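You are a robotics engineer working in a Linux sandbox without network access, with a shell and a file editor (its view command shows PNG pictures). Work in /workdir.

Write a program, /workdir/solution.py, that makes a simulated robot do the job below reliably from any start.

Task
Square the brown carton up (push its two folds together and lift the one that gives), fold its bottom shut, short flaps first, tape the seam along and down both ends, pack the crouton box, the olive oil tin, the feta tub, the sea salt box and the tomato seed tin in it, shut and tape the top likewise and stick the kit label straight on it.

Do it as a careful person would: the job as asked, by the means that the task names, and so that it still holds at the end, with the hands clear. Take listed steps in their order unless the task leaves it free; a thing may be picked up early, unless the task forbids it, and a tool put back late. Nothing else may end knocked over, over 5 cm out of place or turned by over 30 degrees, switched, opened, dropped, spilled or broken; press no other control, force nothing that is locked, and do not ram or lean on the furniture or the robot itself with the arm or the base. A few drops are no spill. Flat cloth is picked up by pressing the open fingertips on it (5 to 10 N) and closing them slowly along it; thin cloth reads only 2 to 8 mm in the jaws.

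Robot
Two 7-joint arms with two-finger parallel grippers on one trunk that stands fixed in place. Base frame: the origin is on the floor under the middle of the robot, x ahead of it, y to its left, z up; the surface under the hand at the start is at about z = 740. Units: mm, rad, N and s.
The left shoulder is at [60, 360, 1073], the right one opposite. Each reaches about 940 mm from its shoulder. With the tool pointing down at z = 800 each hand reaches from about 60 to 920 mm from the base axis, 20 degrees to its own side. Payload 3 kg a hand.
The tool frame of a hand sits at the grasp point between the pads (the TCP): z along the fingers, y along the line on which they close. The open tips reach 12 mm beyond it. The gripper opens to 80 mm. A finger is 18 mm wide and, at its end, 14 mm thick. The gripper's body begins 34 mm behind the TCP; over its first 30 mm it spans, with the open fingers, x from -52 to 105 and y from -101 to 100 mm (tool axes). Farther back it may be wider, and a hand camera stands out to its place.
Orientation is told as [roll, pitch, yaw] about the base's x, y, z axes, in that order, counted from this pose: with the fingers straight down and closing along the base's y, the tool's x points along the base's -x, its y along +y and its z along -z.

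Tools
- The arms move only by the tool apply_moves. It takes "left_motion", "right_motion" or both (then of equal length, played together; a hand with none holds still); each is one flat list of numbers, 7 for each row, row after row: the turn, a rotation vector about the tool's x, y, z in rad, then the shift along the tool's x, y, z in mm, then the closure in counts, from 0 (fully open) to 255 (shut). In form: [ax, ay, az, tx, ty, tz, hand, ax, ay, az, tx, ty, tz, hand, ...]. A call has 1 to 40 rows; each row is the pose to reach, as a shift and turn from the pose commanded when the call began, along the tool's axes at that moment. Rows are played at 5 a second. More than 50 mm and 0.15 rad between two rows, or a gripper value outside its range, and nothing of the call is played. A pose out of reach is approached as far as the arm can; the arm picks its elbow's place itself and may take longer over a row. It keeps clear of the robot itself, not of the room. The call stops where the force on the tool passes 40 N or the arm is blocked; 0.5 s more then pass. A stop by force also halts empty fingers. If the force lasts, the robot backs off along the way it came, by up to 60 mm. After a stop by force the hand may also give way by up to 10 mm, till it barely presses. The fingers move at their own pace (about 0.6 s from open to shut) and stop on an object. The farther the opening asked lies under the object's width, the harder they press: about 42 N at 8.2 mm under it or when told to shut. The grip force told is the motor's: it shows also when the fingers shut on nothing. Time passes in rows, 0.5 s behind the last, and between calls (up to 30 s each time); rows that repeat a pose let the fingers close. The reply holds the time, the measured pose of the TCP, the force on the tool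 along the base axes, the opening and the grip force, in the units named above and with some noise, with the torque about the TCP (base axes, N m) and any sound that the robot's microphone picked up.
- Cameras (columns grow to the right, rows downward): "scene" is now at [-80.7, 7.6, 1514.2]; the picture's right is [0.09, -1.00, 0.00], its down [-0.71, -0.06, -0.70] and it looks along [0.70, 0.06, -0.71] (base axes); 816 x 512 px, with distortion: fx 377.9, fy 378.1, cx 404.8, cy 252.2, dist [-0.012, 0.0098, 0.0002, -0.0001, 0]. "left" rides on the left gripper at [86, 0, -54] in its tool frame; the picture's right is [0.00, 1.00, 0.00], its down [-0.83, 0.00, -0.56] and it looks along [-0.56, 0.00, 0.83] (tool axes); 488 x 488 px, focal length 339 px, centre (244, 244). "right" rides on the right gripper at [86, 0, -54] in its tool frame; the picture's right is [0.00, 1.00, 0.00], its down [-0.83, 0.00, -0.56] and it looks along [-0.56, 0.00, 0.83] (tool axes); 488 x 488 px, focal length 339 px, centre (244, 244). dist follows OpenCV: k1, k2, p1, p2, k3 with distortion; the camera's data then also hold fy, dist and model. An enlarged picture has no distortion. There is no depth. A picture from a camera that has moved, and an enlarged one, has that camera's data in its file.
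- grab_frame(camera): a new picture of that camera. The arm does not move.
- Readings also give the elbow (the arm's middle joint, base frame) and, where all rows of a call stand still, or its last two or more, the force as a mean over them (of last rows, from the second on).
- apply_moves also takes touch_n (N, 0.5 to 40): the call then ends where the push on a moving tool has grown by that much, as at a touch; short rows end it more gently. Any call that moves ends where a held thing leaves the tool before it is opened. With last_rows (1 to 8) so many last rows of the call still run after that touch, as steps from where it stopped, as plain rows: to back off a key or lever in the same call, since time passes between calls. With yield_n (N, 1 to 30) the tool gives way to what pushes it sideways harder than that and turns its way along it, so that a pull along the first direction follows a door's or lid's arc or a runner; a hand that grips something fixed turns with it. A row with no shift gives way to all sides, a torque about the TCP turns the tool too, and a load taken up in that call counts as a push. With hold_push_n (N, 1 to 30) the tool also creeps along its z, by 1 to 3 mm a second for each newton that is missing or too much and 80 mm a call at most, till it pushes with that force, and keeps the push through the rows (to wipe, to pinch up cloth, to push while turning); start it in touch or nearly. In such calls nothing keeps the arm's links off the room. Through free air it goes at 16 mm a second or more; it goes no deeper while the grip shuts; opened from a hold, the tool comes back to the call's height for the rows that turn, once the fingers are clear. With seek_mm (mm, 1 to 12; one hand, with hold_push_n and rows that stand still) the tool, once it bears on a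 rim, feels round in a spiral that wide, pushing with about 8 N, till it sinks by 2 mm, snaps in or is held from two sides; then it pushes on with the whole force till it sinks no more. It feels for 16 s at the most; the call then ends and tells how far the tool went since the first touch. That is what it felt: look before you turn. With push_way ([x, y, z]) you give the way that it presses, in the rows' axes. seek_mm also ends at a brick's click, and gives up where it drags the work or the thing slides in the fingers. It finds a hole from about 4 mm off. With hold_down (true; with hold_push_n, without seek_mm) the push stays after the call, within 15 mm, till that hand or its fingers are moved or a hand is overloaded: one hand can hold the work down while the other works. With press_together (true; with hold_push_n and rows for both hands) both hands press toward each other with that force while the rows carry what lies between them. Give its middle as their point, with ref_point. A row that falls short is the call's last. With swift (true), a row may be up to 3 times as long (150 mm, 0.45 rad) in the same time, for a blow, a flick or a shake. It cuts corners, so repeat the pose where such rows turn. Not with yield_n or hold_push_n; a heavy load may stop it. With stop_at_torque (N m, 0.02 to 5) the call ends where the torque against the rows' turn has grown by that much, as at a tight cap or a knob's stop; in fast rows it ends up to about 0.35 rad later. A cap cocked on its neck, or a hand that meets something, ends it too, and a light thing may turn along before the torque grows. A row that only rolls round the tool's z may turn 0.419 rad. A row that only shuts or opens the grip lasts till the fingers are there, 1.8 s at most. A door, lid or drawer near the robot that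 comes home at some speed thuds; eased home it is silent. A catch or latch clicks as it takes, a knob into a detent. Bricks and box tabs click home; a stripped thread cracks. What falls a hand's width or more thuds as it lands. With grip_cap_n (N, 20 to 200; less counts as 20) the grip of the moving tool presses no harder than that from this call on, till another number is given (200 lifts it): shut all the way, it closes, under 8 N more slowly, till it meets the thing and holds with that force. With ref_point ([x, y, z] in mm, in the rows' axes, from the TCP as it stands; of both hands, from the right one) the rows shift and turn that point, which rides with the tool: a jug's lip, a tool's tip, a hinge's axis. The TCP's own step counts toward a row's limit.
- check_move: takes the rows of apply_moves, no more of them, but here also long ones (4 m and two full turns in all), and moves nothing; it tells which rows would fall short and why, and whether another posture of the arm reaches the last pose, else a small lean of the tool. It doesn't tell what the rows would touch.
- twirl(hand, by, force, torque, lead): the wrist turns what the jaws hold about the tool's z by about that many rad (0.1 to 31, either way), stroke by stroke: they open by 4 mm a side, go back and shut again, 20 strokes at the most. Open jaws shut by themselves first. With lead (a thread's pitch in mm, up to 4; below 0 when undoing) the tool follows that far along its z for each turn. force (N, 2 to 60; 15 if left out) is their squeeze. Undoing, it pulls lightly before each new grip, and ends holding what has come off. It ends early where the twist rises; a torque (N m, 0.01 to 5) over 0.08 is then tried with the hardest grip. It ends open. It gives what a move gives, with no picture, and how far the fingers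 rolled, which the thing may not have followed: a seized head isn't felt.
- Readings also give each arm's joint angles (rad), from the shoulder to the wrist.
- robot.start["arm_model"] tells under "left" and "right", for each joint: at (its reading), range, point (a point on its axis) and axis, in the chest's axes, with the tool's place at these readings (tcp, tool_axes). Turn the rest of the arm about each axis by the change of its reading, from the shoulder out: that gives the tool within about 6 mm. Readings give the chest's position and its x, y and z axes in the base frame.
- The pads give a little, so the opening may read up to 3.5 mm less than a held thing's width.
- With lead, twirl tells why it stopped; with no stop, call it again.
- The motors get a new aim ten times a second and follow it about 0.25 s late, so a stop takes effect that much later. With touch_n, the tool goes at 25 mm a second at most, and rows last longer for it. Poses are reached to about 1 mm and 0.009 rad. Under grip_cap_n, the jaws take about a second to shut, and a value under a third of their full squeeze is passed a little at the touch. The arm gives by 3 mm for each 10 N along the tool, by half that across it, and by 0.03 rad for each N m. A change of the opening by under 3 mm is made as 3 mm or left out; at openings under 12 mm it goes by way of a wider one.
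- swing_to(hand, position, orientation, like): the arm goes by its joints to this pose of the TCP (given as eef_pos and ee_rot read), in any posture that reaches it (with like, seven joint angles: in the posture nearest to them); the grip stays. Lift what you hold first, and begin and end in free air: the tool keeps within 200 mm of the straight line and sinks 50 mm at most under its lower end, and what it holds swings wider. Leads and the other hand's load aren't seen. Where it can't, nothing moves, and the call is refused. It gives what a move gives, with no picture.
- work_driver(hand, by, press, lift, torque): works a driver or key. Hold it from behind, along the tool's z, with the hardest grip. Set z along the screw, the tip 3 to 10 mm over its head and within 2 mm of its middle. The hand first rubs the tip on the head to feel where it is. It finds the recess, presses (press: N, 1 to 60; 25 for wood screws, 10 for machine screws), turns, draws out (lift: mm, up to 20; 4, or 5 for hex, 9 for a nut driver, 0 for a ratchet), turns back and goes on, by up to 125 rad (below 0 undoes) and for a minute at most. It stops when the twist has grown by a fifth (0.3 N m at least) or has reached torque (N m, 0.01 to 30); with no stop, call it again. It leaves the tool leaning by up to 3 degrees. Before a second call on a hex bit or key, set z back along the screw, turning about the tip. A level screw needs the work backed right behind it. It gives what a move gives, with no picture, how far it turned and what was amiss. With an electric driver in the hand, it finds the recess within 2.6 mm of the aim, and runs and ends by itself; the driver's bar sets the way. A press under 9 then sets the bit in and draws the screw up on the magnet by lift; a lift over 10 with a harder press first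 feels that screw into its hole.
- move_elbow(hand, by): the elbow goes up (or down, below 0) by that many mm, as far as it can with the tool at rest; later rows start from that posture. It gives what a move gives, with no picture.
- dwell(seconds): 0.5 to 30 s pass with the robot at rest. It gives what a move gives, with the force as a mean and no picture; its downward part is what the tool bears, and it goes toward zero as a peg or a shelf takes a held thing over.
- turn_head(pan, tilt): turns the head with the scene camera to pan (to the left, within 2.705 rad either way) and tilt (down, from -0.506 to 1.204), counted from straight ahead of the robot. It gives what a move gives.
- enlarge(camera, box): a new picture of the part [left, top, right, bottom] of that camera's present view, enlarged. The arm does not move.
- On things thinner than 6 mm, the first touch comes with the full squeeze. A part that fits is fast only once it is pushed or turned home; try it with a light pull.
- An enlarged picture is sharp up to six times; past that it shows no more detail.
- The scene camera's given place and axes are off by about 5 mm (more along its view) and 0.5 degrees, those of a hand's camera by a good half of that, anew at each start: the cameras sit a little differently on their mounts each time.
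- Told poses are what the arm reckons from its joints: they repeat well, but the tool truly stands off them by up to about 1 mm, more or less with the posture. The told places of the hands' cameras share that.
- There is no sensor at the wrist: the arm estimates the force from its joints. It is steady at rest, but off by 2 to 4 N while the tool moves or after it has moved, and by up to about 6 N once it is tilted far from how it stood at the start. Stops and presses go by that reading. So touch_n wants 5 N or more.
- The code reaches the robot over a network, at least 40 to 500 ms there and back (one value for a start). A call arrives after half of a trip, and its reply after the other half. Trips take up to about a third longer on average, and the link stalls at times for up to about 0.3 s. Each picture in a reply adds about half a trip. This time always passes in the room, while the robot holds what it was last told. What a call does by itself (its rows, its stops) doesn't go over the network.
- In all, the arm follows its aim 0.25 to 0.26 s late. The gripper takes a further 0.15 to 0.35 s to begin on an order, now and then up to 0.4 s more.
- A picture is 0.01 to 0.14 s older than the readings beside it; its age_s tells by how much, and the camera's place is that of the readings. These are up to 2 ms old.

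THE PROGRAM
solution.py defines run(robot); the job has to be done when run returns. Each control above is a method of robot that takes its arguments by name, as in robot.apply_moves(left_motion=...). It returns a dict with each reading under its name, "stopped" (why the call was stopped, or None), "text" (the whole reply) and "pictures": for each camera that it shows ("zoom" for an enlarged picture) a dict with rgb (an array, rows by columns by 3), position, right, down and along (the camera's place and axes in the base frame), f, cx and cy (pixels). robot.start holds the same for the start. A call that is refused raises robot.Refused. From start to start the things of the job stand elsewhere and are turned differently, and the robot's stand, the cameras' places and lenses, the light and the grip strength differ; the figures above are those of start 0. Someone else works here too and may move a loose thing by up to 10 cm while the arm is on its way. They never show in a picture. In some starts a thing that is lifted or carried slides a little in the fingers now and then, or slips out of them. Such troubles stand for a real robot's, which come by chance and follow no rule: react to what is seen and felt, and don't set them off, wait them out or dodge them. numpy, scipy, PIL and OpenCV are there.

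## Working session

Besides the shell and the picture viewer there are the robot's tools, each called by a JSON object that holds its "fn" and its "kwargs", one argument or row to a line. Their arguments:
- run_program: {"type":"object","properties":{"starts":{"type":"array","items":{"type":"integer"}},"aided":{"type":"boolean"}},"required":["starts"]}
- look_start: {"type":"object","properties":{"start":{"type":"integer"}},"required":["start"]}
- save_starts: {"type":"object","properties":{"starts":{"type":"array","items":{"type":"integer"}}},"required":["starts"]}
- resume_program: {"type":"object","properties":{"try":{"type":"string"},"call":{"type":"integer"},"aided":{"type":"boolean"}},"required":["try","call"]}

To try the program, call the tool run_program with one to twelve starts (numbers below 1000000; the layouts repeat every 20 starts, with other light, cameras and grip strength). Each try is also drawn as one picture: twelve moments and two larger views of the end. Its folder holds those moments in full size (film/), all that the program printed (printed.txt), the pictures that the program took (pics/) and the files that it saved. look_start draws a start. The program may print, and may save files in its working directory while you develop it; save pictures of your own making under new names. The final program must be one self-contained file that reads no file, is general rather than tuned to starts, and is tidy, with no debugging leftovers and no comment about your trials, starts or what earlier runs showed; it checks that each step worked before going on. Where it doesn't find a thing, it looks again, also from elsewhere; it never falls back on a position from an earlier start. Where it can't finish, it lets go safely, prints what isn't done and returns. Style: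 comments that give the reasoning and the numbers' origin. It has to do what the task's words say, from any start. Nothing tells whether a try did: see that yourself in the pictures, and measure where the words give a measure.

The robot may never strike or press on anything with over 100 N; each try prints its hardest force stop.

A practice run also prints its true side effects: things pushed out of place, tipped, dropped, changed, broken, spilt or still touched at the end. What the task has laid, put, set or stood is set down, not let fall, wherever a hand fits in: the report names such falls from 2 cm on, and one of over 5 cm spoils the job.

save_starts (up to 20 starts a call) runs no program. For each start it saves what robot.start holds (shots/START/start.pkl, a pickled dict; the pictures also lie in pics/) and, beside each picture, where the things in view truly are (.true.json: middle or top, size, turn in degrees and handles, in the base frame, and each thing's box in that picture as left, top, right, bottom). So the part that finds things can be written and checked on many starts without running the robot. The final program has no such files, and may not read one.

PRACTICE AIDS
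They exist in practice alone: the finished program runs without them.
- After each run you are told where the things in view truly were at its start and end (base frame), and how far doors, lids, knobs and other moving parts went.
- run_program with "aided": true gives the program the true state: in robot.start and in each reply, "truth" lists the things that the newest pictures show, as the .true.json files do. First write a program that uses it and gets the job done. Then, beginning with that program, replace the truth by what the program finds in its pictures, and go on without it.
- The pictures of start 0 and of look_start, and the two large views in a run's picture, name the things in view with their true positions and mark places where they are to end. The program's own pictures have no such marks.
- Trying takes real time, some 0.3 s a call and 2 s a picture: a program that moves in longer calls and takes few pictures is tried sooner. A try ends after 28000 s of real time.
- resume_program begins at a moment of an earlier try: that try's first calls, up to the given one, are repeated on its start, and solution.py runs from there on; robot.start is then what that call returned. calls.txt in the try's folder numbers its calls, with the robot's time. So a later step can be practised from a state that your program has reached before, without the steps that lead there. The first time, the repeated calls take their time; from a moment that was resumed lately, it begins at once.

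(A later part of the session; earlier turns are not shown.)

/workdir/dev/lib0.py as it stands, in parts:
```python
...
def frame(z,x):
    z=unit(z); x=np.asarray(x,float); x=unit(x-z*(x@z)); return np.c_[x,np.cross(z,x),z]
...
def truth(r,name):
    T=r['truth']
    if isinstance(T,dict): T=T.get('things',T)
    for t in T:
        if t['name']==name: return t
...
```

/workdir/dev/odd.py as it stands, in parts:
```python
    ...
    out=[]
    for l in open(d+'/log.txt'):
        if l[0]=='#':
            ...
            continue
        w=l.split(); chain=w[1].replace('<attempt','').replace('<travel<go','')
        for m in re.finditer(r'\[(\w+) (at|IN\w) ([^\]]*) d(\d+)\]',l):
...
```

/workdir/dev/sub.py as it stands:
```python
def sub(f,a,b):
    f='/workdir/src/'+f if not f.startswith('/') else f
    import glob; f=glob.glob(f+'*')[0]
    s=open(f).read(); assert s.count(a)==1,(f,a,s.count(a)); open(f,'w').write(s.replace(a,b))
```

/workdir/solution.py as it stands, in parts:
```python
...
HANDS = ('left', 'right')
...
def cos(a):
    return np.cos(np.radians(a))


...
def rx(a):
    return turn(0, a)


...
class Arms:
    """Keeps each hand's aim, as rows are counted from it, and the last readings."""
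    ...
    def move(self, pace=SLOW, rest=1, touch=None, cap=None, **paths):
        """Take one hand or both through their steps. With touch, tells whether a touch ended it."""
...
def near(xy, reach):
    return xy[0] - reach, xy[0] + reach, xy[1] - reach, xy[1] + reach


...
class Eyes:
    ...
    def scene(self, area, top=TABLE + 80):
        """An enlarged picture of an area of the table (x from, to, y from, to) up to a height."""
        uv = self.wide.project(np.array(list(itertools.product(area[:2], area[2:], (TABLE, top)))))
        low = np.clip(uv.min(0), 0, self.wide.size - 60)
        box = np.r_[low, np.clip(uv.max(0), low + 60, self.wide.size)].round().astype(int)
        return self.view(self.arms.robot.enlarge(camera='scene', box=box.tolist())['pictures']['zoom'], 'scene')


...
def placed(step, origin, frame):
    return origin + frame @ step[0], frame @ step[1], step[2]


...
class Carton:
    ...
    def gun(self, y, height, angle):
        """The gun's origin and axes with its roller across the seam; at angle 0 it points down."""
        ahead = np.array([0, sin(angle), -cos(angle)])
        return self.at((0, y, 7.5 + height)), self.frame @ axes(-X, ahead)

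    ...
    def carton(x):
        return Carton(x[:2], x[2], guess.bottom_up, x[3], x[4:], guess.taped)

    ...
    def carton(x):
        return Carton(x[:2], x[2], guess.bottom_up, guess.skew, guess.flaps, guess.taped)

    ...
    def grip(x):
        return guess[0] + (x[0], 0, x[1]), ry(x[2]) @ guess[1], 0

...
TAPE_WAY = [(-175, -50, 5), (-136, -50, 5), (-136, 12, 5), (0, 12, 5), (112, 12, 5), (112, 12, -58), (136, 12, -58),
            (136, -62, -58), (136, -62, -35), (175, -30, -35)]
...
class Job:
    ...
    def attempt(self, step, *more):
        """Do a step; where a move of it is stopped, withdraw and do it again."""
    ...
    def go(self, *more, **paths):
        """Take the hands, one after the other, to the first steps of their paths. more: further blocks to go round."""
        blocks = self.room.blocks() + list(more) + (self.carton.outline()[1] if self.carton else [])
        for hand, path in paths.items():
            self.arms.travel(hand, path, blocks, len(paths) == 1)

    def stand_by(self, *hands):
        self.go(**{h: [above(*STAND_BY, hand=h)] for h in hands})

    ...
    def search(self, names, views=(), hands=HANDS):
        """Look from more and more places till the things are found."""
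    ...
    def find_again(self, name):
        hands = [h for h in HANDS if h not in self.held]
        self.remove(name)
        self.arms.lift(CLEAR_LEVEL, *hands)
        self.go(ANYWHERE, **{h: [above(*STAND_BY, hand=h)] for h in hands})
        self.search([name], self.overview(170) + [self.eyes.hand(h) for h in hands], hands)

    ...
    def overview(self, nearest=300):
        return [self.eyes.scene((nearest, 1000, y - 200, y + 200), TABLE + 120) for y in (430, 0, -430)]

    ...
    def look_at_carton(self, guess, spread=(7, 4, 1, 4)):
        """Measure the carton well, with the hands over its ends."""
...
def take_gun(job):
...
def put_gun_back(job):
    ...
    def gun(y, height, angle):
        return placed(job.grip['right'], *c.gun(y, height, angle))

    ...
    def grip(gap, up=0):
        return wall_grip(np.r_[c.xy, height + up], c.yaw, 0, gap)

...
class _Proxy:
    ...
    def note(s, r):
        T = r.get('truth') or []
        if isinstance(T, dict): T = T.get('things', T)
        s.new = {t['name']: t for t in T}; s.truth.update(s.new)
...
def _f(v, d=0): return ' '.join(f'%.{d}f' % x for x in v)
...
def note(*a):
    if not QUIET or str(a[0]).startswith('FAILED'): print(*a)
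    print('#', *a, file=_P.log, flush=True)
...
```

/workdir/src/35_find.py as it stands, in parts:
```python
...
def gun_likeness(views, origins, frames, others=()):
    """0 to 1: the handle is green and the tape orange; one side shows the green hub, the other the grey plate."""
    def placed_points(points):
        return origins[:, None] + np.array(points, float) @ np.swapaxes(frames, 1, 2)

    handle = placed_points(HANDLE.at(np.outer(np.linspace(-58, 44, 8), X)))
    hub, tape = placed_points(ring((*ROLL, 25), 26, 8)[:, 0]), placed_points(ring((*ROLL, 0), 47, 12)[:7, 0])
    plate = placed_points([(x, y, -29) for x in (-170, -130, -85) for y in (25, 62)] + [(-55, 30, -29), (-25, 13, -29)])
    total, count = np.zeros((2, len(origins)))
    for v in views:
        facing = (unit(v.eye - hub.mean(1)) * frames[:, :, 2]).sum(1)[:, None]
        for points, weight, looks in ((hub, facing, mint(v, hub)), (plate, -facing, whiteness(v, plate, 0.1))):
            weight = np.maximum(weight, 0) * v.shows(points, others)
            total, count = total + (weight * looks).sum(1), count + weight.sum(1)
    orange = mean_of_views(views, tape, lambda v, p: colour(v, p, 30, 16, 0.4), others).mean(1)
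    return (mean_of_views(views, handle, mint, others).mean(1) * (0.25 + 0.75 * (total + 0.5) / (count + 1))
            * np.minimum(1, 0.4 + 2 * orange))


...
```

```bash
cd /workdir && sed -i 's/colour(v, p, 30, 16, 0.4), others/colour(v, p, 30, 16, 0.25), others/' src/35_find.py && for f in runs/*/log.txt; do grep -H "STOP.*left the too" $f | sed -E 's#runs/##; s#/log.txt##; s/<attempt//g; s/ F [-0-9 ]+ o/ o/g' | cut -c1-170; done | tail -60; cat src/90_run.py
```

```text
070_start1:164 swing<travel<go<come_to_carton<lay_tape<tape<tape_bottom t325.0 l:505 139 1088 o80 r:636 -343 1035 o0 heard: thud STOP stopped (right hand): the held thing
075_start5:499 move<nudge<take_gun<tape<tape_top t1089.7 l:517 267 1004 o80 r:597 -287 804 o0 STOP stopped in row 4 (right hand): the held thing left the tool; the comman
076_start1:386 move<ease<lift<pick<put_in<pack t818.8 l:516 469 910 o41 r:380 -540 1100 o80 heard: thud STOP stopped in row 4 (left hand): the held thing left the tool; t
076_start1:664 swing<travel<go<put_gun_back<tape<tape_top t1402.9 l:378 540 1100 o80 r:441 -305 883 o0 STOP stopped (right hand): the held thing left the tool; the comman
076_start5:141 move<nudge<take_gun<lay_tape<tape<tape_bottom t324.4 l:515 228 1088 o80 r:596 -288 883 o0 STOP stopped in row 5 (right hand): the held thing left the tool;
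076_start9:180 move<nudge<take_gun<lay_tape<tape<tape_bottom t332.0 l:525 256 1088 o80 r:514 -255 804 o0 STOP stopped in row 4 (right hand): the held thing left the tool;
076_start9:577 move<nudge<take_gun<lay_tape<tape<tape_top t1049.3 l:527 299 1003 o80 r:515 -254 878 o0 STOP stopped in row 4 (right hand): the held thing left the tool; t
077_start15:169 swing<travel<go<come_to_carton<lay_tape<tape<tape_bottom t339.7 l:466 115 1088 o80 r:643 -272 1015 o0 heard: thud STOP stopped (right hand): the held thin
081_start22:386 move<pick<put_in<pack t696.6 l:371 395 787 o42 r:380 -540 1100 o80 STOP stopped in row 3 (left hand): the held thing left the tool; the commanded pose is 
081_start27:421 swing<travel<go<come_to_carton<lower_in<put_in<pack t751.2 l:632 472 922 o36 r:380 -542 1099 o80 heard: thud STOP stopped (left hand): the held thing left
081_start30:233 swing<travel<go<come_to_carton<lay_tape<tape t415.6 l:622 99 1089 o80 r:695 -193 1184 o0 heard: thud STOP stopped (right hand): the held thing left the to
081_start39:456 move<ease<lift<pick<put_in<pack t825.5 l:475 464 910 o32 r:380 -540 1101 o80 STOP stopped in row 4 (left hand): the held thing left the tool; the commande
081_start39:515 move<pick<put_in<pack t914.2 l:380 540 1100 o80 r:441 -364 776 o37 STOP stopped in row 3 (right hand): the held thing left the tool; the commanded pose is
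082_start25:606 move<put_gun_back<tape t1009.6 l:380 540 1100 o80 r:597 -288 813 o0 STOP stopped in row 4 (right hand): the held thing left the tool; the commanded pose i
082_start28:655 move<put_gun_back<tape t1063.1 l:381 540 1100 o80 r:560 -405 813 o0 STOP stopped in row 4 (right hand): the held thing left the tool; the commanded pose i
084_start22:406 move<ease<lift<pick<put_in<pack t736.8 l:471 443 911 o44 r:381 -540 1100 o79 STOP stopped in row 4 (left hand): the held thing left the tool; the commande
084_start22:515 move<ease<lift<pick<put_in<pack t910.0 l:380 539 1100 o80 r:443 -480 910 o34 heard: thud STOP stopped in row 4 (right hand): the held thing left the tool;
084_start23:170 move<nudge<take_gun<lay_tape<tape t338.8 l:523 176 1088 o80 r:527 -335 883 o0 heard: thud STOP stopped in row 5 (right hand): the held thing left the tool
084_start53:183 move<lay_tape<tape t335.7 l:512 52 946 o64 r:649 -209 1057 o0 heard: thud STOP stopped in row 8 (right hand): the held thing left the tool; the commanded 
091_start53:198 swing<travel<go<carry_gun<take_gun<put_gun_back<tape t367.0 l:380 540 1100 o80 r:459 -412 960 o0 heard: thud STOP stopped (right hand): the held thing lef
095_start53:168 swing<travel<go<find_again<take_gun<tape t313.9 l:472 358 1102 o80 r:451 -421 1129 o0 heard: thud STOP stopped (right hand): the held thing left the tool;
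098_start53:228 swing<travel<go<carry_gun<take_gun<put_gun_back<tape t418.6 l:380 539 1100 o80 r:439 -375 979 o0 STOP stopped (right hand): the held thing left the tool; 
098_start53:504 swing<travel<go<tape t884.6 l:380 540 1100 o80 r:592 -399 940 o0 heard: thud STOP stopped (right hand): the held thing left the tool; the commanded pose i
099_start42:456 move<pick<put_in<pack t780.6 l:428 320 787 o35 r:380 -540 1100 o80 STOP stopped in row 3 (left hand): the held thing left the tool; the commanded pose is 
105_start112:221 swing<travel<go<put_gun_back<tape t477.9 l:380 541 1100 o80 r:660 -246 992 o0 heard: thud STOP stopped (right hand): the held thing left the tool; the co


# ---------------------------------------------------------------------------------------------
# The whole job

STAGES = (
    (survey, 'finding the things'),
    (square_up, 'opening the carton'),
    (stand_square, 'squaring it up'),
    (shut, 'folding the bottom'),
    (tape, 'taping the bottom'),
    (turn_upright, 'turning it upright'),
    (stand_square, 'standing it where it is packed'),
    (pack, 'packing'),
    (shut, 'folding the top'),
    (tape, 'taping the top'),
    (stick_label, 'sticking on the label'),
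)


def give_up(job):
    """Set down what the hands hold, and take them out of the work."""
    job.withdraw('')
    for hand, name in list(job.held.items()):
        if name == 'tape gun':
            put_gun_back(job)
        elif name in GOODS:
            set_aside(job, name)
        else:
            job.let_go(hand, 40)
    job.stand_by(*HANDS)


def run(robot):
    job = Job(robot)
    for i, (stage, _) in enumerate(STAGES):
        try:
            job.attempt(stage)
        except Exception as why:  # whatever has gone wrong, the hands must not be left in the work
            print(f'Not done ({why}):', ', '.join(words for _, words in STAGES[i:]))
            with contextlib.suppress(Unfinished):
                job.attempt(give_up)
            return
    print('The carton is packed, taped and labelled.')
```

```bash
cd /workdir && cat > /tmp/e.py <<'E'
from sub import sub
sub('67_','''    lies = int(round(np.degrees(np.arctan2(frame[2, 1], frame[2, 2])) / 90)) % 4
    roll = (0, 42, -95, -42)[lies]  # past its balance, which is at rolls of 54, -70 and -111 degrees
    if globals().get('TO_BACK') and lies % 2: roll = TO_BACK.pop() * (1 if lies == 1 else -1)  # DEV
    for hand in HANDS[::-1]:
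''','''    sides = [lies for lies in (0, 1, 3, 2) if (frame @ rx(-90 * lies))[2, 2] > cos(65)]
    for lies, hand in itertools.product(sides, HANDS[::-1]):
        roll = (0, 42, -95, -42)[lies]  # past its balance, which is at rolls of 54, -70 and -111 degrees
''')
sub('67_','''        job.find_again('tape gun')
        return False
''','''        job.find_again('tape gun', views)
        return False
''')
sub('50_','''    def find_again(self, name):
''','''    def find_again(self, name, views=()):
''')
sub('50_','''self.search([name], self.overview(170) + [self.eyes.hand(h) for h in hands], hands)''','''self.search([name], [*views, *self.overview(170), *map(self.eyes.hand, hands)], hands)''')
E
./py /tmp/e.py
cat > x/drop2.py <<'E'
_take0, _tape0, _LEFT = Arms.take, tape, [None]
def _take(self, reply):
    _take0(self, reply)
    if _LEFT[0] is not None and _J.held.get('right') == 'tape gun' and not reply['stopped']:
        _LEFT[0] -= 1
        if _LEFT[0] <= 0:
            _LEFT[0] = None; note('#### drop')
            _take0(self, self.robot.apply_moves(right_motion=[0, 0, 0, 0, 0, 0, 110] * 7 + [0, 0, 0, 0, 0, 0, 255] * 6))
Arms.take = _take
def _trip(job):
    if 'right' not in job.held: take_gun(job)
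    c = job.carton
    job.go(right=[placed(job.grip['right'], *c.gun(*way)) for way in [(-175, 80, 5)] + TAPE_WAY])
    job.arms.move(25, right=[placed(job.grip['right'], *c.gun(*w)) for w in ((-175, 80, 5), (-170, -45, 5))])
    job.arms.move(25, right=[placed(job.grip['right'], *c.gun(*w)) for w in ((-175, 80, 5),)])
def _home(job):
    job.stand_by('right'); job.eyes.scene(near(job.gun_home[0], 250)); t = _P.truth['green tape gun']; o, F = job.gun_home
    note('#### home', _f(np.array(t['centre']) - o - F @ (-141.5, 49.5, 0)), t['yaw'], t['tilt'])
def tape(job):
    rng = np.random.default_rng(int(abs(job.carton.xy[0] * 1000 + job.seen['tape gun'][0][0] * 777)) + SEED)
    for k in range(TRIPS):
        _LEFT[0] = rng.integers(3, 11)
        def both(job):
            if _LEFT[0] is not None: _trip(job)
            put_gun_back(job)
        job.attempt(both); _LEFT[0] = None; _home(job)
        job.look_at_carton(job.carton)
    if IN_TAPING: _LEFT[0] = rng.integers(12, 60)
    _tape0(job); _LEFT[0] = None
E
./py dev/build.py --extra x/drop2.py --until turn_upright --set "SEED=0;TRIPS=3;IN_TAPING=0"; tail -5 solution.py; cat dev/build.py
```

```text
        job.look_at_carton(job.carton)
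    if IN_TAPING: _LEFT[0] = rng.integers(12, 60)
    _tape0(job); _LEFT[0] = None

SEED=0;TRIPS=3;IN_TAPING=0
"""build.py [--final] [--from RUN_DIR STAGE] [--until STAGE] [--extra FILE] [--set PYTHON]"""
import sys,glob,base64,zlib,pickle
a=sys.argv[1:]; opt=lambda k,n=1:a[a.index(k)+1:a.index(k)+1+n] if k in a else None
s=''.join(open(f).read() for f in sorted(glob.glob('/workdir/src/*.py')))
if '--final' in a: s=''.join(l for l in s.splitlines(True) if not l.rstrip().endswith('# DEV'))
else:
    state=None
    if opt('--from',2):
        run,stage=opt('--from',2); d=glob.glob(f'/workdir/runs/{run}*')[0]; raw=open(f'{d}/ck_{stage}.pkl','rb').read()
        state=base64.b64encode(zlib.compress(raw)).decode(); print('resume',d.split('/')[-1],'call',pickle.loads(raw)['calls'])
    s+=f'\nSTATE={state!r}\nUNTIL={(opt("--until") or [None])[0]!r}\n'+open('/workdir/dev/harness.py').read()
    if opt('--extra'): s+='\n'+open(opt('--extra')[0]).read()
    if opt('--set'): s+='\n'+opt('--set')[0]+'\n'
compile(s,'solution.py','exec'); open('/workdir/solution.py','w').write(s)
```

{"fn": "run_program", "kwargs": {
  "starts": [0,1,2,3,4,5,11,12],
  "aided": true
}}

```text
start 0: the program ran to its end; ended at 392 s after 233 calls; force stops 0; side effects: kit gun is still touched; picture: runs/106_start0/film.png
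truly, at the start (base frame, mm): brown carton middle [610.0, 75.0, 742.0], turned -96.0 degrees; crouton box middle [492.0, 321.0, 760.0], turned -22.0 degrees; brown carton inside top [565.0, 80.0, 828.0], turned -96.0 degrees; olive oil tin middle [587.0, 469.0, 756.0], turned -142.0 degrees; feta tub middle [619.0, 351.0, 758.0], turned -16.0 degrees; sea salt box middle [459.0, 484.0, 756.0], turned -13.0 degrees; tomato seed tin middle [615.0, -459.0, 751.0], turned -80.0 degrees; kit label middle [745.0, 386.0, 815.0], turned -123.0 degrees; brown carton back bottom flap middle [499.0, -84.0, 752.0], turned to 0.0 degrees (shut 90.0, open 0.0); brown carton right bottom flap middle [499.0, -120.0, 745.0], turned to -0.0 degrees (shut 90.0, open 0.0); brown carton back wall middle [592.0, -94.0, 752.0], turned to 178.0 degrees (shut 90.0, open 0.0); brown carton front bottom flap middle [516.0, 85.0, 742.0], turned to 0.0 degrees (shut 90.0, open 0.0); brown carton left bottom flap middle [524.0, 119.0, 749.0], turned to 0.0 degrees (shut 90.0, open 0.0); folded green t-shirt middle [566.0, 685.0, 771.0], turned -89.0 degrees; brown carton left wall middle [613.0, 110.0, 749.0], turned to 2.0 degrees (shut 90.0, open 0.0); brown carton back top flap middle [686.0, -103.0, 752.0], turned to 0.0 degrees (shut 90.0, open 0.0)
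truly, at the end (base frame, mm): brown carton middle [512.0, -36.0, 876.0], turned -63.0 degrees; crouton box middle [492.0, 321.0, 760.0], turned -22.0 degrees; brown carton inside top [590.0, 3.0, 921.0], turned -63.0 degrees; olive oil tin middle [587.0, 469.0, 756.0], turned -142.0 degrees; feta tub middle [619.0, 351.0, 758.0], turned -16.0 degrees; sea salt box middle [459.0, 484.0, 756.0], turned -13.0 degrees; tomato seed tin middle [615.0, -459.0, 751.0], turned -80.0 degrees; kit label middle [745.0, 386.0, 815.0], turned -123.0 degrees; green tape gun middle [571.0, -286.0, 1120.0], turned 1.0 degrees; brown carton left bottom flap middle [554.0, 74.0, 925.0], turned to 87.3 degrees (shut 90.0, open 0.0); brown carton left wall middle [535.0, 112.0, 876.0], turned to 90.0 degrees (shut 90.0, open 0.0); brown carton back bottom flap middle [639.0, 28.0, 957.0], turned to 46.3 degrees (shut 90.0, open 0.0); brown carton front bottom flap middle [542.0, -21.0, 954.0], turned to 50.9 degrees (shut 90.0, open 0.0); brown carton back wall middle [667.0, 42.0, 876.0], turned to 90.0 degrees (shut 90.0, open 0.0); brown carton left top flap middle [535.0, 112.0, 787.0], turned to 0.0 degrees (shut 90.0, open 0.0); brown carton right bottom flap middle [625.0, -67.0, 925.0], turned to 87.4 degrees (shut 90.0, open 0.0)
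truly, parts that move: brown carton back bottom flap turns from 90 (shut) to 0 (open) degrees: 0 at the start, 0 to 90.3 on the way, 46.3 at the end; brown carton right bottom flap turns from 90 (shut) to 0 (open) degrees: -0 at the start, -0 to 99.8 on the way, 87.4 at the end; brown carton back wall turns from 90 (shut) to 0 (open) degrees: 178 at the start, 45 to 178 on the way, 90 at the end; brown carton front bottom flap turns from 90 (shut) to 0 (open) degrees: 0 at the start, -0.2 to 90.3 on the way, 50.9 at the end; brown carton left bottom flap turns from 90 (shut) to 0 (open) degrees: 0 at the start, -0.1 to 102.5 on the way, 87.3 at the end; brown carton left wall turns from 90 (shut) to 0 (open) degrees: 2 at the start, 2 to 135 on the way, 90 at the end; brown carton back top flap turns from 90 (shut) to 0 (open) degrees: 0 at the start, 0 to 3 on the way, 1.6 at the end; brown carton right wall turns from 90 (shut) to 0 (open) degrees: 2 at the start, 2 to 135 on the way, 90 at the end
FAILED in tape_bottom call 232 Unfinished('no posture of the right arm fits') ['attempt:1837', 'tape:2964', 'attempt:1841']
calls 233 refused 0 t 391.9 wall 491

start 1: the program ran to its end; ended at 516 s after 290 calls; force stops 0; side effects: none; picture: runs/106_start1/film.png
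truly, at the start (base frame, mm): brown carton middle [510.0, 135.0, 742.0], turned -79.0 degrees; crouton box middle [337.0, 300.0, 760.0], turned -90.0 degrees; brown carton inside top [467.0, 127.0, 828.0], turned -79.0 degrees; olive oil tin middle [407.0, 422.0, 756.0], turned 167.0 degrees; feta tub middle [436.0, 326.0, 758.0], turned 173.0 degrees; sea salt box middle [517.0, 467.0, 756.0], turned 128.0 degrees; tomato seed tin middle [409.0, -481.0, 751.0], turned 133.0 degrees; kit label middle [630.0, 371.0, 815.0], turned -110.0 degrees; brown carton back wall middle [543.0, -31.0, 752.0], turned to 178.0 degrees (shut 90.0, open 0.0); brown carton back bottom flap middle [451.0, -50.0, 752.0], turned to 0.0 degrees (shut 90.0, open 0.0); brown carton back top flap middle [635.0, -13.0, 752.0], turned to 0.0 degrees (shut 90.0, open 0.0); brown carton front bottom flap middle [418.0, 117.0, 742.0], turned to 0.0 degrees (shut 90.0, open 0.0); brown carton left wall middle [504.0, 170.0, 749.0], turned to 2.0 degrees (shut 90.0, open 0.0); brown carton front top flap middle [602.0, 153.0, 742.0], turned to 0.0 degrees (shut 90.0, open 0.0); brown carton left bottom flap middle [415.0, 152.0, 749.0], turned to 0.0 degrees (shut 90.0, open 0.0); brown carton left top flap middle [592.0, 187.0, 749.0], turned to 0.0 degrees (shut 90.0, open 0.0)
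truly, at the end (base frame, mm): brown carton middle [471.0, -50.0, 876.0], turned -67.0 degrees; crouton box middle [337.0, 300.0, 760.0], turned -90.0 degrees; olive oil tin middle [407.0, 422.0, 756.0], turned 167.0 degrees; feta tub middle [436.0, 326.0, 758.0], turned 173.0 degrees; sea salt box middle [517.0, 467.0, 756.0], turned 128.0 degrees; tomato seed tin middle [409.0, -481.0, 751.0], turned 133.0 degrees; kit label middle [630.0, 371.0, 815.0], turned -110.0 degrees; green tape gun middle [384.0, -301.0, 767.0], turned -10.0 degrees; brown carton front top flap middle [471.0, -50.0, 783.0], turned to -0.4 degrees (shut 90.0, open 0.0); brown carton front bottom flap middle [502.0, -37.0, 954.0], turned to 51.1 degrees (shut 90.0, open 0.0); brown carton right wall middle [598.0, -129.0, 876.0], turned to 90.1 degrees (shut 90.0, open 0.0); brown carton right bottom flap middle [581.0, -89.0, 925.0], turned to 87.5 degrees (shut 90.0, open 0.0); brown carton right top flap middle [598.0, -129.0, 787.0], turned to -0.0 degrees (shut 90.0, open 0.0); folded green t-shirt middle [466.0, 685.0, 771.0], turned -89.0 degrees; brown carton left bottom flap middle [521.0, 57.0, 925.0], turned to 87.2 degrees (shut 90.0, open 0.0); folded green t-shirt middle [469.0, 690.0, 750.0], turned -91.0 degrees
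truly, parts that move: brown carton back wall turns from 90 (shut) to 0 (open) degrees: 178 at the start, 45 to 178 on the way, 89.9 at the end; brown carton back bottom flap turns from 90 (shut) to 0 (open) degrees: 0 at the start, 0 to 90.3 on the way, 46.8 at the end; brown carton back top flap turns from 90 (shut) to 0 (open) degrees: 0 at the start, 0 to 2.4 on the way, 1.7 at the end; brown carton front bottom flap turns from 90 (shut) to 0 (open) degrees: 0 at the start, -0.1 to 90.3 on the way, 51.1 at the end; brown carton left wall turns from 90 (shut) to 0 (open) degrees: 2 at the start, 2 to 135 on the way, 90.1 at the end; brown carton front top flap turns from 90 (shut) to 0 (open) degrees: 0 at the start, -1.4 to 0 on the way, -0.4 at the end; brown carton left bottom flap turns from 90 (shut) to 0 (open) degrees: 0 at the start, -0.4 to 102.6 on the way, 87.2 at the end; brown carton left top flap turns from 90 (shut) to 0 (open) degrees: 0 at the start, 0 to 0 on the way, 0 at the end
FAILED in tape_bottom call 266 Unfinished('out of reach') ['attempt:1837', 'tape:2964', 'attempt:1841']
calls 267 refused 23 t 515.5 wall 578

start 2: the program ran to its end; ended at 699 s after 379 calls; force stops 0; side effects: none; picture: runs/106_start2/film.png
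truly, at the start (base frame, mm): crouton box middle [381.0, 219.0, 760.0], turned -172.0 degrees; brown carton inside top [424.0, 55.0, 828.0], turned -90.0 degrees; olive oil tin middle [372.0, 395.0, 756.0], turned -105.0 degrees; feta tub middle [470.0, 442.0, 758.0], turned 61.0 degrees; sea salt box middle [500.0, 321.0, 756.0], turned -105.0 degrees; tomato seed tin middle [444.0, -480.0, 751.0], turned -121.0 degrees; kit label middle [604.0, 300.0, 815.0], turned -90.0 degrees; brown carton back wall middle [469.0, -115.0, 752.0], turned to 178.0 degrees (shut 90.0, open 0.0); brown carton back top flap middle [563.0, -115.0, 752.0], turned to 0.0 degrees (shut 90.0, open 0.0); brown carton back bottom flap middle [375.0, -115.0, 752.0], turned to 0.0 degrees (shut 90.0, open 0.0); brown carton left wall middle [469.0, 90.0, 749.0], turned to 2.0 degrees (shut 90.0, open 0.0); brown carton front top flap middle [563.0, 55.0, 742.0], turned to 0.0 degrees (shut 90.0, open 0.0); brown carton left top flap middle [559.0, 90.0, 749.0], turned to 0.0 degrees (shut 90.0, open 0.0); brown carton front bottom flap middle [375.0, 55.0, 742.0], turned to 0.0 degrees (shut 90.0, open 0.0); brown carton left bottom flap middle [379.0, 90.0, 749.0], turned to 0.0 degrees (shut 90.0, open 0.0); label feeder middle [630.0, 300.0, 777.0], turned -90.0 degrees
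truly, at the end (base frame, mm): brown carton middle [511.0, -50.0, 876.0], turned -67.0 degrees; crouton box middle [381.0, 219.0, 760.0], turned -172.0 degrees; olive oil tin middle [372.0, 395.0, 756.0], turned -105.0 degrees; feta tub middle [470.0, 442.0, 758.0], turned 61.0 degrees; sea salt box middle [500.0, 321.0, 756.0], turned -105.0 degrees; tomato seed tin middle [455.0, -512.0, 751.0], turned -88.0 degrees; kit label middle [604.0, 300.0, 815.0], turned -90.0 degrees; brown carton front bottom flap middle [541.0, -37.0, 955.0], turned to 50.3 degrees (shut 90.0, open 0.0); brown carton left wall middle [543.0, 96.0, 876.0], turned to 90.1 degrees (shut 90.0, open 0.0); brown carton left bottom flap middle [560.0, 57.0, 925.0], turned to 87.2 degrees (shut 90.0, open 0.0); green tape gun middle [486.0, -281.0, 817.0], turned 30.0 degrees; brown carton right bottom flap middle [621.0, -88.0, 925.0], turned to 87.4 degrees (shut 90.0, open 0.0); brown carton left top flap middle [543.0, 96.0, 787.0], turned to 0.0 degrees (shut 90.0, open 0.0); brown carton front top flap middle [510.0, -50.0, 783.0], turned to -0.3 degrees (shut 90.0, open 0.0); brown carton right wall middle [638.0, -128.0, 876.0], turned to 90.1 degrees (shut 90.0, open 0.0); brown carton back bottom flap middle [641.0, 6.0, 957.0], turned to 46.2 degrees (shut 90.0, open 0.0)
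truly, parts that move: brown carton back wall turns from 90 (shut) to 0 (open) degrees: 178 at the start, 45 to 178 on the way, 89.9 at the end; brown carton back top flap turns from 90 (shut) to 0 (open) degrees: 0 at the start, 0 to 2.5 on the way, 1.5 at the end; brown carton back bottom flap turns from 90 (shut) to 0 (open) degrees: 0 at the start, -0.6 to 90.3 on the way, 46.2 at the end; brown carton left wall turns from 90 (shut) to 0 (open) degrees: 2 at the start, 2 to 135 on the way, 90.1 at the end; brown carton front top flap turns from 90 (shut) to 0 (open) degrees: 0 at the start, -0.6 to 1.2 on the way, -0.3 at the end; brown carton left top flap turns from 90 (shut) to 0 (open) degrees: 0 at the start, 0 to 0 on the way, 0 at the end; brown carton front bottom flap turns from 90 (shut) to 0 (open) degrees: 0 at the start, -0.4 to 90.3 on the way, 50.3 at the end; brown carton left bottom flap turns from 90 (shut) to 0 (open) degrees: 0 at the start, -0.1 to 97.4 on the way, 87.2 at the end
FAILED in tape_bottom call 374 Unfinished('cannot find the tape gun') ['attempt:1837', 'tape:2964', 'attempt:1837', 'both:2963', 'put_gun_back:2458', 'take_gun:2445', 'find_again:1887', 'search:1880']
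calls 375 refused 4 t 678.2 wall 788

start 3: the program ran to its end; ended at 611 s after 320 calls; force stops 0; side effects: none; picture: runs/106_start3/film.png
truly, at the start (base frame, mm): brown carton middle [474.0, 64.0, 742.0], turned -72.0 degrees; crouton box middle [367.0, 305.0, 760.0], turned 94.0 degrees; brown carton inside top [432.0, 50.0, 828.0], turned -72.0 degrees; olive oil tin middle [340.0, 504.0, 756.0], turned 75.0 degrees; feta tub middle [682.0, 144.0, 758.0], turned -105.0 degrees; sea salt box middle [514.0, 451.0, 756.0], turned 94.0 degrees; tomato seed tin middle [341.0, -470.0, 751.0], turned -102.0 degrees; kit label middle [624.0, 312.0, 815.0], turned -86.0 degrees; brown carton back wall middle [528.0, -97.0, 752.0], turned to 178.0 degrees (shut 90.0, open 0.0); brown carton back bottom flap middle [439.0, -126.0, 752.0], turned to 0.0 degrees (shut 90.0, open 0.0); brown carton back top flap middle [617.0, -67.0, 752.0], turned to 0.0 degrees (shut 90.0, open 0.0); brown carton front bottom flap middle [385.0, 35.0, 742.0], turned to 0.0 degrees (shut 90.0, open 0.0); brown carton left wall middle [463.0, 98.0, 749.0], turned to 2.0 degrees (shut 90.0, open 0.0); brown carton left bottom flap middle [378.0, 69.0, 749.0], turned to 0.0 degrees (shut 90.0, open 0.0); label feeder middle [650.0, 314.0, 777.0], turned -86.0 degrees; brown carton front top flap middle [563.0, 94.0, 742.0], turned to 0.0 degrees (shut 90.0, open 0.0)
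truly, at the end (base frame, mm): brown carton middle [512.0, -50.0, 876.0], turned -66.0 degrees; crouton box middle [367.0, 305.0, 760.0], turned 94.0 degrees; olive oil tin middle [340.0, 504.0, 756.0], turned 75.0 degrees; feta tub middle [494.0, 325.0, 758.0], turned -164.0 degrees; sea salt box middle [514.0, 451.0, 756.0], turned 94.0 degrees; tomato seed tin middle [289.0, -512.0, 751.0], turned -83.0 degrees; kit label middle [624.0, 312.0, 815.0], turned -86.0 degrees; brown carton left wall middle [542.0, 97.0, 876.0], turned to 90.1 degrees (shut 90.0, open 0.0); brown carton front bottom flap middle [543.0, -36.0, 954.0], turned to 50.8 degrees (shut 90.0, open 0.0); brown carton left bottom flap middle [559.0, 58.0, 925.0], turned to 87.2 degrees (shut 90.0, open 0.0); green tape gun middle [545.0, -286.0, 817.0], turned 42.0 degrees; brown carton right bottom flap middle [624.0, -86.0, 925.0], turned to 87.5 degrees (shut 90.0, open 0.0); brown carton left top flap middle [542.0, 97.0, 787.0], turned to -0.0 degrees (shut 90.0, open 0.0); brown carton front top flap middle [512.0, -50.0, 783.0], turned to -0.7 degrees (shut 90.0, open 0.0); brown carton right wall middle [642.0, -125.0, 876.0], turned to 90.1 degrees (shut 90.0, open 0.0); brown carton back bottom flap middle [642.0, 9.0, 957.0], turned to 46.6 degrees (shut 90.0, open 0.0)
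truly, parts that move: brown carton back wall turns from 90 (shut) to 0 (open) degrees: 178 at the start, 45 to 178 on the way, 89.9 at the end; brown carton back bottom flap turns from 90 (shut) to 0 (open) degrees: 0 at the start, -0.6 to 90.3 on the way, 46.6 at the end; brown carton back top flap turns from 90 (shut) to 0 (open) degrees: 0 at the start, 0 to 2.2 on the way, 1.4 at the end; brown carton front bottom flap turns from 90 (shut) to 0 (open) degrees: 0 at the start, -0.3 to 90.3 on the way, 50.8 at the end; brown carton left wall turns from 90 (shut) to 0 (open) degrees: 2 at the start, 2 to 135 on the way, 90.1 at the end; brown carton left bottom flap turns from 90 (shut) to 0 (open) degrees: 0 at the start, -0.5 to 98.9 on the way, 87.2 at the end; brown carton front top flap turns from 90 (shut) to 0 (open) degrees: 0 at the start, -0.8 to 0.4 on the way, -0.7 at the end; brown carton right bottom flap turns from 90 (shut) to 0 (open) degrees: -0 at the start, -0.3 to 100.4 on the way, 87.5 at the end
FAILED in tape_bottom call 319 Unfinished('cannot find the tape gun') ['attempt:1837', 'tape:2964', 'attempt:1837', 'both:2963', 'put_gun_back:2458', 'take_gun:2445', 'find_again:1887', 'search:1880']
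calls 320 refused 0 t 591.5 wall 690

start 4: the program ran to its end; ended at 734 s after 450 calls; force stops 0; side effects: none; picture: runs/106_start4/film.png
truly, at the start (base frame, mm): crouton box middle [308.0, 208.0, 760.0], turned 171.0 degrees; brown carton inside top [374.0, 5.0, 828.0], turned -90.0 degrees; olive oil tin middle [323.0, 390.0, 756.0], turned 52.0 degrees; feta tub middle [449.0, 220.0, 758.0], turned -157.0 degrees; sea salt box middle [461.0, 337.0, 756.0], turned -136.0 degrees; tomato seed tin middle [303.0, -574.0, 751.0], turned -4.0 degrees; kit label middle [554.0, 250.0, 815.0], turned -90.0 degrees; leaflet middle [793.0, -110.0, 873.0], turned -90.0 degrees; brown carton back top flap middle [513.0, -165.0, 752.0], turned to 0.0 degrees (shut 90.0, open 0.0); label feeder middle [580.0, 250.0, 777.0], turned -90.0 degrees; brown carton back wall middle [419.0, -165.0, 752.0], turned to 178.0 degrees (shut 90.0, open 0.0); brown carton front top flap middle [513.0, 5.0, 742.0], turned to 0.0 degrees (shut 90.0, open 0.0); brown carton left top flap middle [509.0, 40.0, 749.0], turned to 0.0 degrees (shut 90.0, open 0.0); brown carton left wall middle [419.0, 40.0, 749.0], turned to 2.0 degrees (shut 90.0, open 0.0); green tape gun middle [448.0, -406.0, 769.0], turned 2.0 degrees; brown carton back bottom flap middle [325.0, -165.0, 752.0], turned to 0.0 degrees (shut 90.0, open 0.0)
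truly, at the end (base frame, mm): brown carton middle [455.0, -115.0, 876.0], turned -64.0 degrees; crouton box middle [308.0, 208.0, 760.0], turned 171.0 degrees; brown carton inside top [533.0, -77.0, 921.0], turned -64.0 degrees; olive oil tin middle [323.0, 390.0, 756.0], turned 52.0 degrees; feta tub middle [449.0, 220.0, 758.0], turned -157.0 degrees; sea salt box middle [461.0, 337.0, 756.0], turned -136.0 degrees; tomato seed tin middle [303.0, -574.0, 751.0], turned -4.0 degrees; kit label middle [554.0, 250.0, 815.0], turned -90.0 degrees; brown carton right bottom flap middle [565.0, -146.0, 923.0], turned to 90.0 degrees (shut 90.0, open 0.0); brown carton left bottom flap middle [498.0, -4.0, 923.0], turned to 90.0 degrees (shut 90.0, open 0.0); brown carton right wall middle [585.0, -184.0, 876.0], turned to 91.8 degrees (shut 90.0, open 0.0); brown carton left wall middle [478.0, 35.0, 876.0], turned to 91.8 degrees (shut 90.0, open 0.0); brown carton front bottom flap middle [493.0, -96.0, 927.0], turned to 90.2 degrees (shut 90.0, open 0.0); brown carton back bottom flap middle [569.0, -53.0, 927.0], turned to 90.3 degrees (shut 90.0, open 0.0); brown carton back wall middle [608.0, -34.0, 876.0], turned to 88.2 degrees (shut 90.0, open 0.0); brown carton left top flap middle [478.0, 35.0, 787.0], turned to 0.0 degrees (shut 90.0, open 0.0)
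truly, parts that move: brown carton back top flap turns from 90 (shut) to 0 (open) degrees: 0 at the start, 0 to 1.4 on the way, 0.9 at the end; brown carton back wall turns from 90 (shut) to 0 (open) degrees: 178 at the start, 45 to 178 on the way, 88.2 at the end; brown carton front top flap turns from 90 (shut) to 0 (open) degrees: 0 at the start, -2.3 to 1.1 on the way, 0.5 at the end; brown carton left top flap turns from 90 (shut) to 0 (open) degrees: 0 at the start, 0 to 0 on the way, 0 at the end; brown carton left wall turns from 90 (shut) to 0 (open) degrees: 2 at the start, 2 to 135 on the way, 91.8 at the end; brown carton back bottom flap turns from 90 (shut) to 0 (open) degrees: 0 at the start, -0.2 to 90.3 on the way, 90.3 at the end; brown carton right wall turns from 90 (shut) to 0 (open) degrees: 2 at the start, 2 to 135 on the way, 91.8 at the end; brown carton right top flap turns from 90 (shut) to 0 (open) degrees: -0 at the start, -0 to -0 on the way, -0 at the end
calls 450 refused 0 t 733.9 wall 811

start 5: the program ran to its end; ended at 347 s after 151 calls; force stops 0; side effects: kit gun is still touched; picture: runs/106_start5/film.png
truly, at the start (base frame, mm): brown carton middle [441.0, 158.0, 742.0], turned -83.0 degrees; crouton box middle [444.0, 377.0, 760.0], turned -10.0 degrees; brown carton inside top [396.0, 153.0, 828.0], turned -83.0 degrees; olive oil tin middle [410.0, 487.0, 756.0], turned -56.0 degrees; feta tub middle [586.0, 334.0, 758.0], turned 7.0 degrees; sea salt box middle [511.0, 492.0, 756.0], turned 11.0 degrees; tomato seed tin middle [452.0, -438.0, 751.0], turned -84.0 degrees; kit label middle [633.0, 450.0, 815.0], turned -90.0 degrees; brown carton back wall middle [460.0, -11.0, 752.0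], turned to 178.0 degrees (shut 90.0, open 0.0); brown carton back top flap middle [553.0, 0.0, 752.0], turned to 0.0 degrees (shut 90.0, open 0.0); label feeder middle [659.0, 451.0, 777.0], turned -90.0 degrees; brown carton back bottom flap middle [367.0, -22.0, 752.0], turned to 0.0 degrees (shut 90.0, open 0.0); brown carton front top flap middle [534.0, 169.0, 742.0], turned to 0.0 degrees (shut 90.0, open 0.0); brown carton left wall middle [437.0, 193.0, 749.0], turned to 2.0 degrees (shut 90.0, open 0.0); brown carton left top flap middle [526.0, 203.0, 749.0], turned to 0.0 degrees (shut 90.0, open 0.0); brown carton front bottom flap middle [348.0, 147.0, 742.0], turned to 0.0 degrees (shut 90.0, open 0.0)
truly, at the end (base frame, mm): brown carton middle [467.0, 25.0, 876.0], turned -77.0 degrees; crouton box middle [444.0, 377.0, 760.0], turned -10.0 degrees; brown carton inside top [551.0, 45.0, 921.0], turned -77.0 degrees; olive oil tin middle [410.0, 487.0, 756.0], turned -56.0 degrees; feta tub middle [586.0, 334.0, 758.0], turned 7.0 degrees; sea salt box middle [511.0, 492.0, 756.0], turned 11.0 degrees; tomato seed tin middle [452.0, -438.0, 751.0], turned -84.0 degrees; kit label middle [633.0, 450.0, 815.0], turned -90.0 degrees; green tape gun middle [617.0, -270.0, 1120.0], turned 5.0 degrees; brown carton left bottom flap middle [534.0, 122.0, 925.0], turned to 87.2 degrees (shut 90.0, open 0.0); brown carton left wall middle [524.0, 164.0, 876.0], turned to 90.2 degrees (shut 90.0, open 0.0); brown carton back bottom flap middle [605.0, 58.0, 957.0], turned to 46.9 degrees (shut 90.0, open 0.0); brown carton front bottom flap middle [500.0, 33.0, 954.0], turned to 51.7 degrees (shut 90.0, open 0.0); brown carton back wall middle [636.0,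 65.0, 876.0], turned to 89.8 degrees (shut 90.0, open 0.0); brown carton left top flap middle [524.0, 164.0, 787.0], turned to 0.0 degrees (shut 90.0, open 0.0); brown carton right bottom flap middle [569.0, -32.0, 925.0], turned to 87.6 degrees (shut 90.0, open 0.0)
truly, parts that move: brown carton back wall turns from 90 (shut) to 0 (open) degrees: 178 at the start, 45 to 178 on the way, 89.8 at the end; brown carton back top flap turns from 90 (shut) to 0 (open) degrees: 0 at the start, 0 to 2.4 on the way, 2.4 at the end; brown carton back bottom flap turns from 90 (shut) to 0 (open) degrees: 0 at the start, -0.5 to 90.3 on the way, 46.9 at the end; brown carton front top flap turns from 90 (shut) to 0 (open) degrees: 0 at the start, -2 to 0.4 on the way, -0.5 at the end; brown carton left wall turns from 90 (shut) to 0 (open) degrees: 2 at the start, 2 to 135 on the way, 90.2 at the end; brown carton left top flap turns from 90 (shut) to 0 (open) degrees: 0 at the start, 0 to 0 on the way, 0 at the end; brown carton front bottom flap turns from 90 (shut) to 0 (open) degrees: 0 at the start, -0.2 to 90.3 on the way, 51.7 at the end; brown carton left bottom flap turns from 90 (shut) to 0 (open) degrees: 0 at the start, 0 to 100.4 on the way, 87.2 at the end
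FAILED in tape_bottom call 150 Unfinished('no posture of the right arm fits') ['attempt:1837', 'tape:2964', 'attempt:1841']
calls 151 refused 0 t 346.2 wall 446

start 11: the program ran to its end; ended at 547 s after 329 calls; force stops 1, the hardest at 60 N; side effects: none; picture: runs/106_start11/film.png
truly, at the start (base frame, mm): brown carton middle [419.0, 105.0, 742.0], turned -90.0 degrees; crouton box middle [413.0, 291.0, 760.0], turned 168.0 degrees; brown carton inside top [374.0, 105.0, 828.0], turned -90.0 degrees; olive oil tin middle [321.0, 483.0, 756.0], turned -131.0 degrees; feta tub middle [496.0, 473.0, 758.0], turned -54.0 degrees; sea salt box middle [609.0, 171.0, 756.0], turned 27.0 degrees; tomato seed tin middle [381.0, -463.0, 751.0], turned 57.0 degrees; kit label middle [554.0, 350.0, 815.0], turned -90.0 degrees; label feeder middle [580.0, 350.0, 777.0], turned -90.0 degrees; leaflet middle [793.0, -10.0, 873.0], turned -90.0 degrees; folded green t-shirt middle [416.0, 685.0, 771.0], turned -89.0 degrees; folded green t-shirt middle [419.0, 689.0, 750.0], turned -91.0 degrees; brown carton back top flap middle [513.0, -65.0, 752.0], turned to 0.0 degrees (shut 90.0, open 0.0); brown carton front top flap middle [513.0, 105.0, 742.0], turned to 0.0 degrees (shut 90.0, open 0.0); brown carton left top flap middle [509.0, 140.0, 749.0], turned to 0.0 degrees (shut 90.0, open 0.0); brown carton left wall middle [419.0, 140.0, 749.0], turned to 2.0 degrees (shut 90.0, open 0.0)
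truly, at the end (base frame, mm): brown carton middle [420.0, -27.0, 876.0], turned -66.0 degrees; crouton box middle [413.0, 291.0, 760.0], turned 168.0 degrees; olive oil tin middle [321.0, 483.0, 756.0], turned -131.0 degrees; feta tub middle [496.0, 473.0, 758.0], turned -54.0 degrees; sea salt box middle [609.0, 171.0, 756.0], turned 27.0 degrees; tomato seed tin middle [381.0, -463.0, 751.0], turned 57.0 degrees; kit label middle [554.0, 350.0, 815.0], turned -90.0 degrees; green tape gun middle [397.0, -326.0, 769.0], turned 13.0 degrees; brown carton right wall middle [548.0, -104.0, 876.0], turned to 90.0 degrees (shut 90.0, open 0.0); brown carton right top flap middle [548.0, -104.0, 787.0], turned to -0.0 degrees (shut 90.0, open 0.0); brown carton front top flap middle [419.0, -27.0, 783.0], turned to -0.9 degrees (shut 90.0, open 0.0); brown carton right bottom flap middle [531.0, -64.0, 925.0], turned to 87.4 degrees (shut 90.0, open 0.0); folded green t-shirt middle [416.0, 685.0, 771.0], turned -89.0 degrees; brown carton front bottom flap middle [451.0, -13.0, 954.0], turned to 51.2 degrees (shut 90.0, open 0.0); folded green t-shirt middle [419.0, 689.0, 750.0], turned -91.0 degrees; seedling holder middle [544.0, -680.0, 754.0], turned -90.0 degrees
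truly, parts that move: brown carton back top flap turns from 90 (shut) to 0 (open) degrees: 0 at the start, 0 to 2.4 on the way, 1.8 at the end; brown carton front top flap turns from 90 (shut) to 0 (open) degrees: 0 at the start, -3 to 0.9 on the way, -0.9 at the end; brown carton left top flap turns from 90 (shut) to 0 (open) degrees: 0 at the start, 0 to 0 on the way, -0 at the end; brown carton left wall turns from 90 (shut) to 0 (open) degrees: 2 at the start, 2 to 135 on the way, 90 at the end; brown carton left bottom flap turns from 90 (shut) to 0 (open) degrees: 0 at the start, -0.4 to 103.9 on the way, 87.3 at the end; brown carton front bottom flap turns from 90 (shut) to 0 (open) degrees: 0 at the start, -0.2 to 90.3 on the way, 51.2 at the end; brown carton right wall turns from 90 (shut) to 0 (open) degrees: 2 at the start, 2 to 135 on the way, 90 at the end; brown carton right top flap turns from 90 (shut) to 0 (open) degrees: -0 at the start, -0 to -0 on the way, -0 at the end
FAILED in tape_bottom call 319 Unfinished('out of reach') ['attempt:1837', 'tape:2964', 'attempt:1841']
calls 320 refused 9 t 547.0 wall 609

start 12: the program ran to its end; ended at 463 s after 268 calls; force stops 0; side effects: kit seeds on the floor; planter pot1 was pushed out of place; kit gun is still touched; picture: runs/106_start12/film.png
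truly, at the start (base frame, mm): brown carton middle [619.0, 55.0, 742.0], turned -90.0 degrees; crouton box middle [534.0, 260.0, 760.0], turned 0.0 degrees; brown carton inside top [574.0, 55.0, 828.0], turned -90.0 degrees; olive oil tin middle [655.0, 313.0, 756.0], turned -93.0 degrees; feta tub middle [575.0, 447.0, 758.0], turned -165.0 degrees; sea salt box middle [730.0, 203.0, 756.0], turned -1.0 degrees; tomato seed tin middle [470.0, -521.0, 751.0], turned 21.0 degrees; kit label middle [754.0, 300.0, 815.0], turned -90.0 degrees; brown carton back wall middle [619.0, -115.0, 752.0], turned to 178.0 degrees (shut 90.0, open 0.0); brown carton back top flap middle [713.0, -115.0, 752.0], turned to 0.0 degrees (shut 90.0, open 0.0); brown carton back bottom flap middle [525.0, -115.0, 752.0], turned to 0.0 degrees (shut 90.0, open 0.0); brown carton right bottom flap middle [529.0, -150.0, 745.0], turned to -0.0 degrees (shut 90.0, open 0.0); green tape gun middle [648.0, -356.0, 769.0], turned 2.0 degrees; brown carton front top flap middle [713.0, 55.0, 742.0], turned to 0.0 degrees (shut 90.0, open 0.0); brown carton left wall middle [619.0, 90.0, 749.0], turned to 2.0 degrees (shut 90.0, open 0.0); brown carton front bottom flap middle [525.0, 55.0, 742.0], turned to 0.0 degrees (shut 90.0, open 0.0)
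truly, at the end (base frame, mm): 
truly, parts that move: brown carton back wall turns from 90 (shut) to 0 (open) degrees: 178 at the start, 45 to 178 on the way, 89.9 at the end; brown carton back top flap turns from 90 (shut) to 0 (open) degrees: 0 at the start, 0 to 2.6 on the way, 2.6 at the end; brown carton back bottom flap turns from 90 (shut) to 0 (open) degrees: 0 at the start, -0.5 to 90.3 on the way, 46.2 at the end; brown carton right bottom flap turns from 90 (shut) to 0 (open) degrees: -0 at the start, -0 to 99.5 on the way, 87.5 at the end; brown carton front top flap turns from 90 (shut) to 0 (open) degrees: 0 at the start, -1.7 to 0.6 on the way, -0.8 at the end; brown carton left wall turns from 90 (shut) to 0 (open) degrees: 2 at the start, 2 to 135 on the way, 90.1 at the end; brown carton front bottom flap turns from 90 (shut) to 0 (open) degrees: 0 at the start, -0.4 to 90.3 on the way, 50.9 at the end; brown carton left bottom flap turns from 90 (shut) to 0 (open) degrees: 0 at the start, 0 to 97.7 on the way, 87.2 at the end
FAILED in tape_bottom call 267 Unfinished('no posture of the right arm fits') ['attempt:1837', 'tape:2964', 'attempt:1841']
calls 268 refused 0 t 462.7 wall 544
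```

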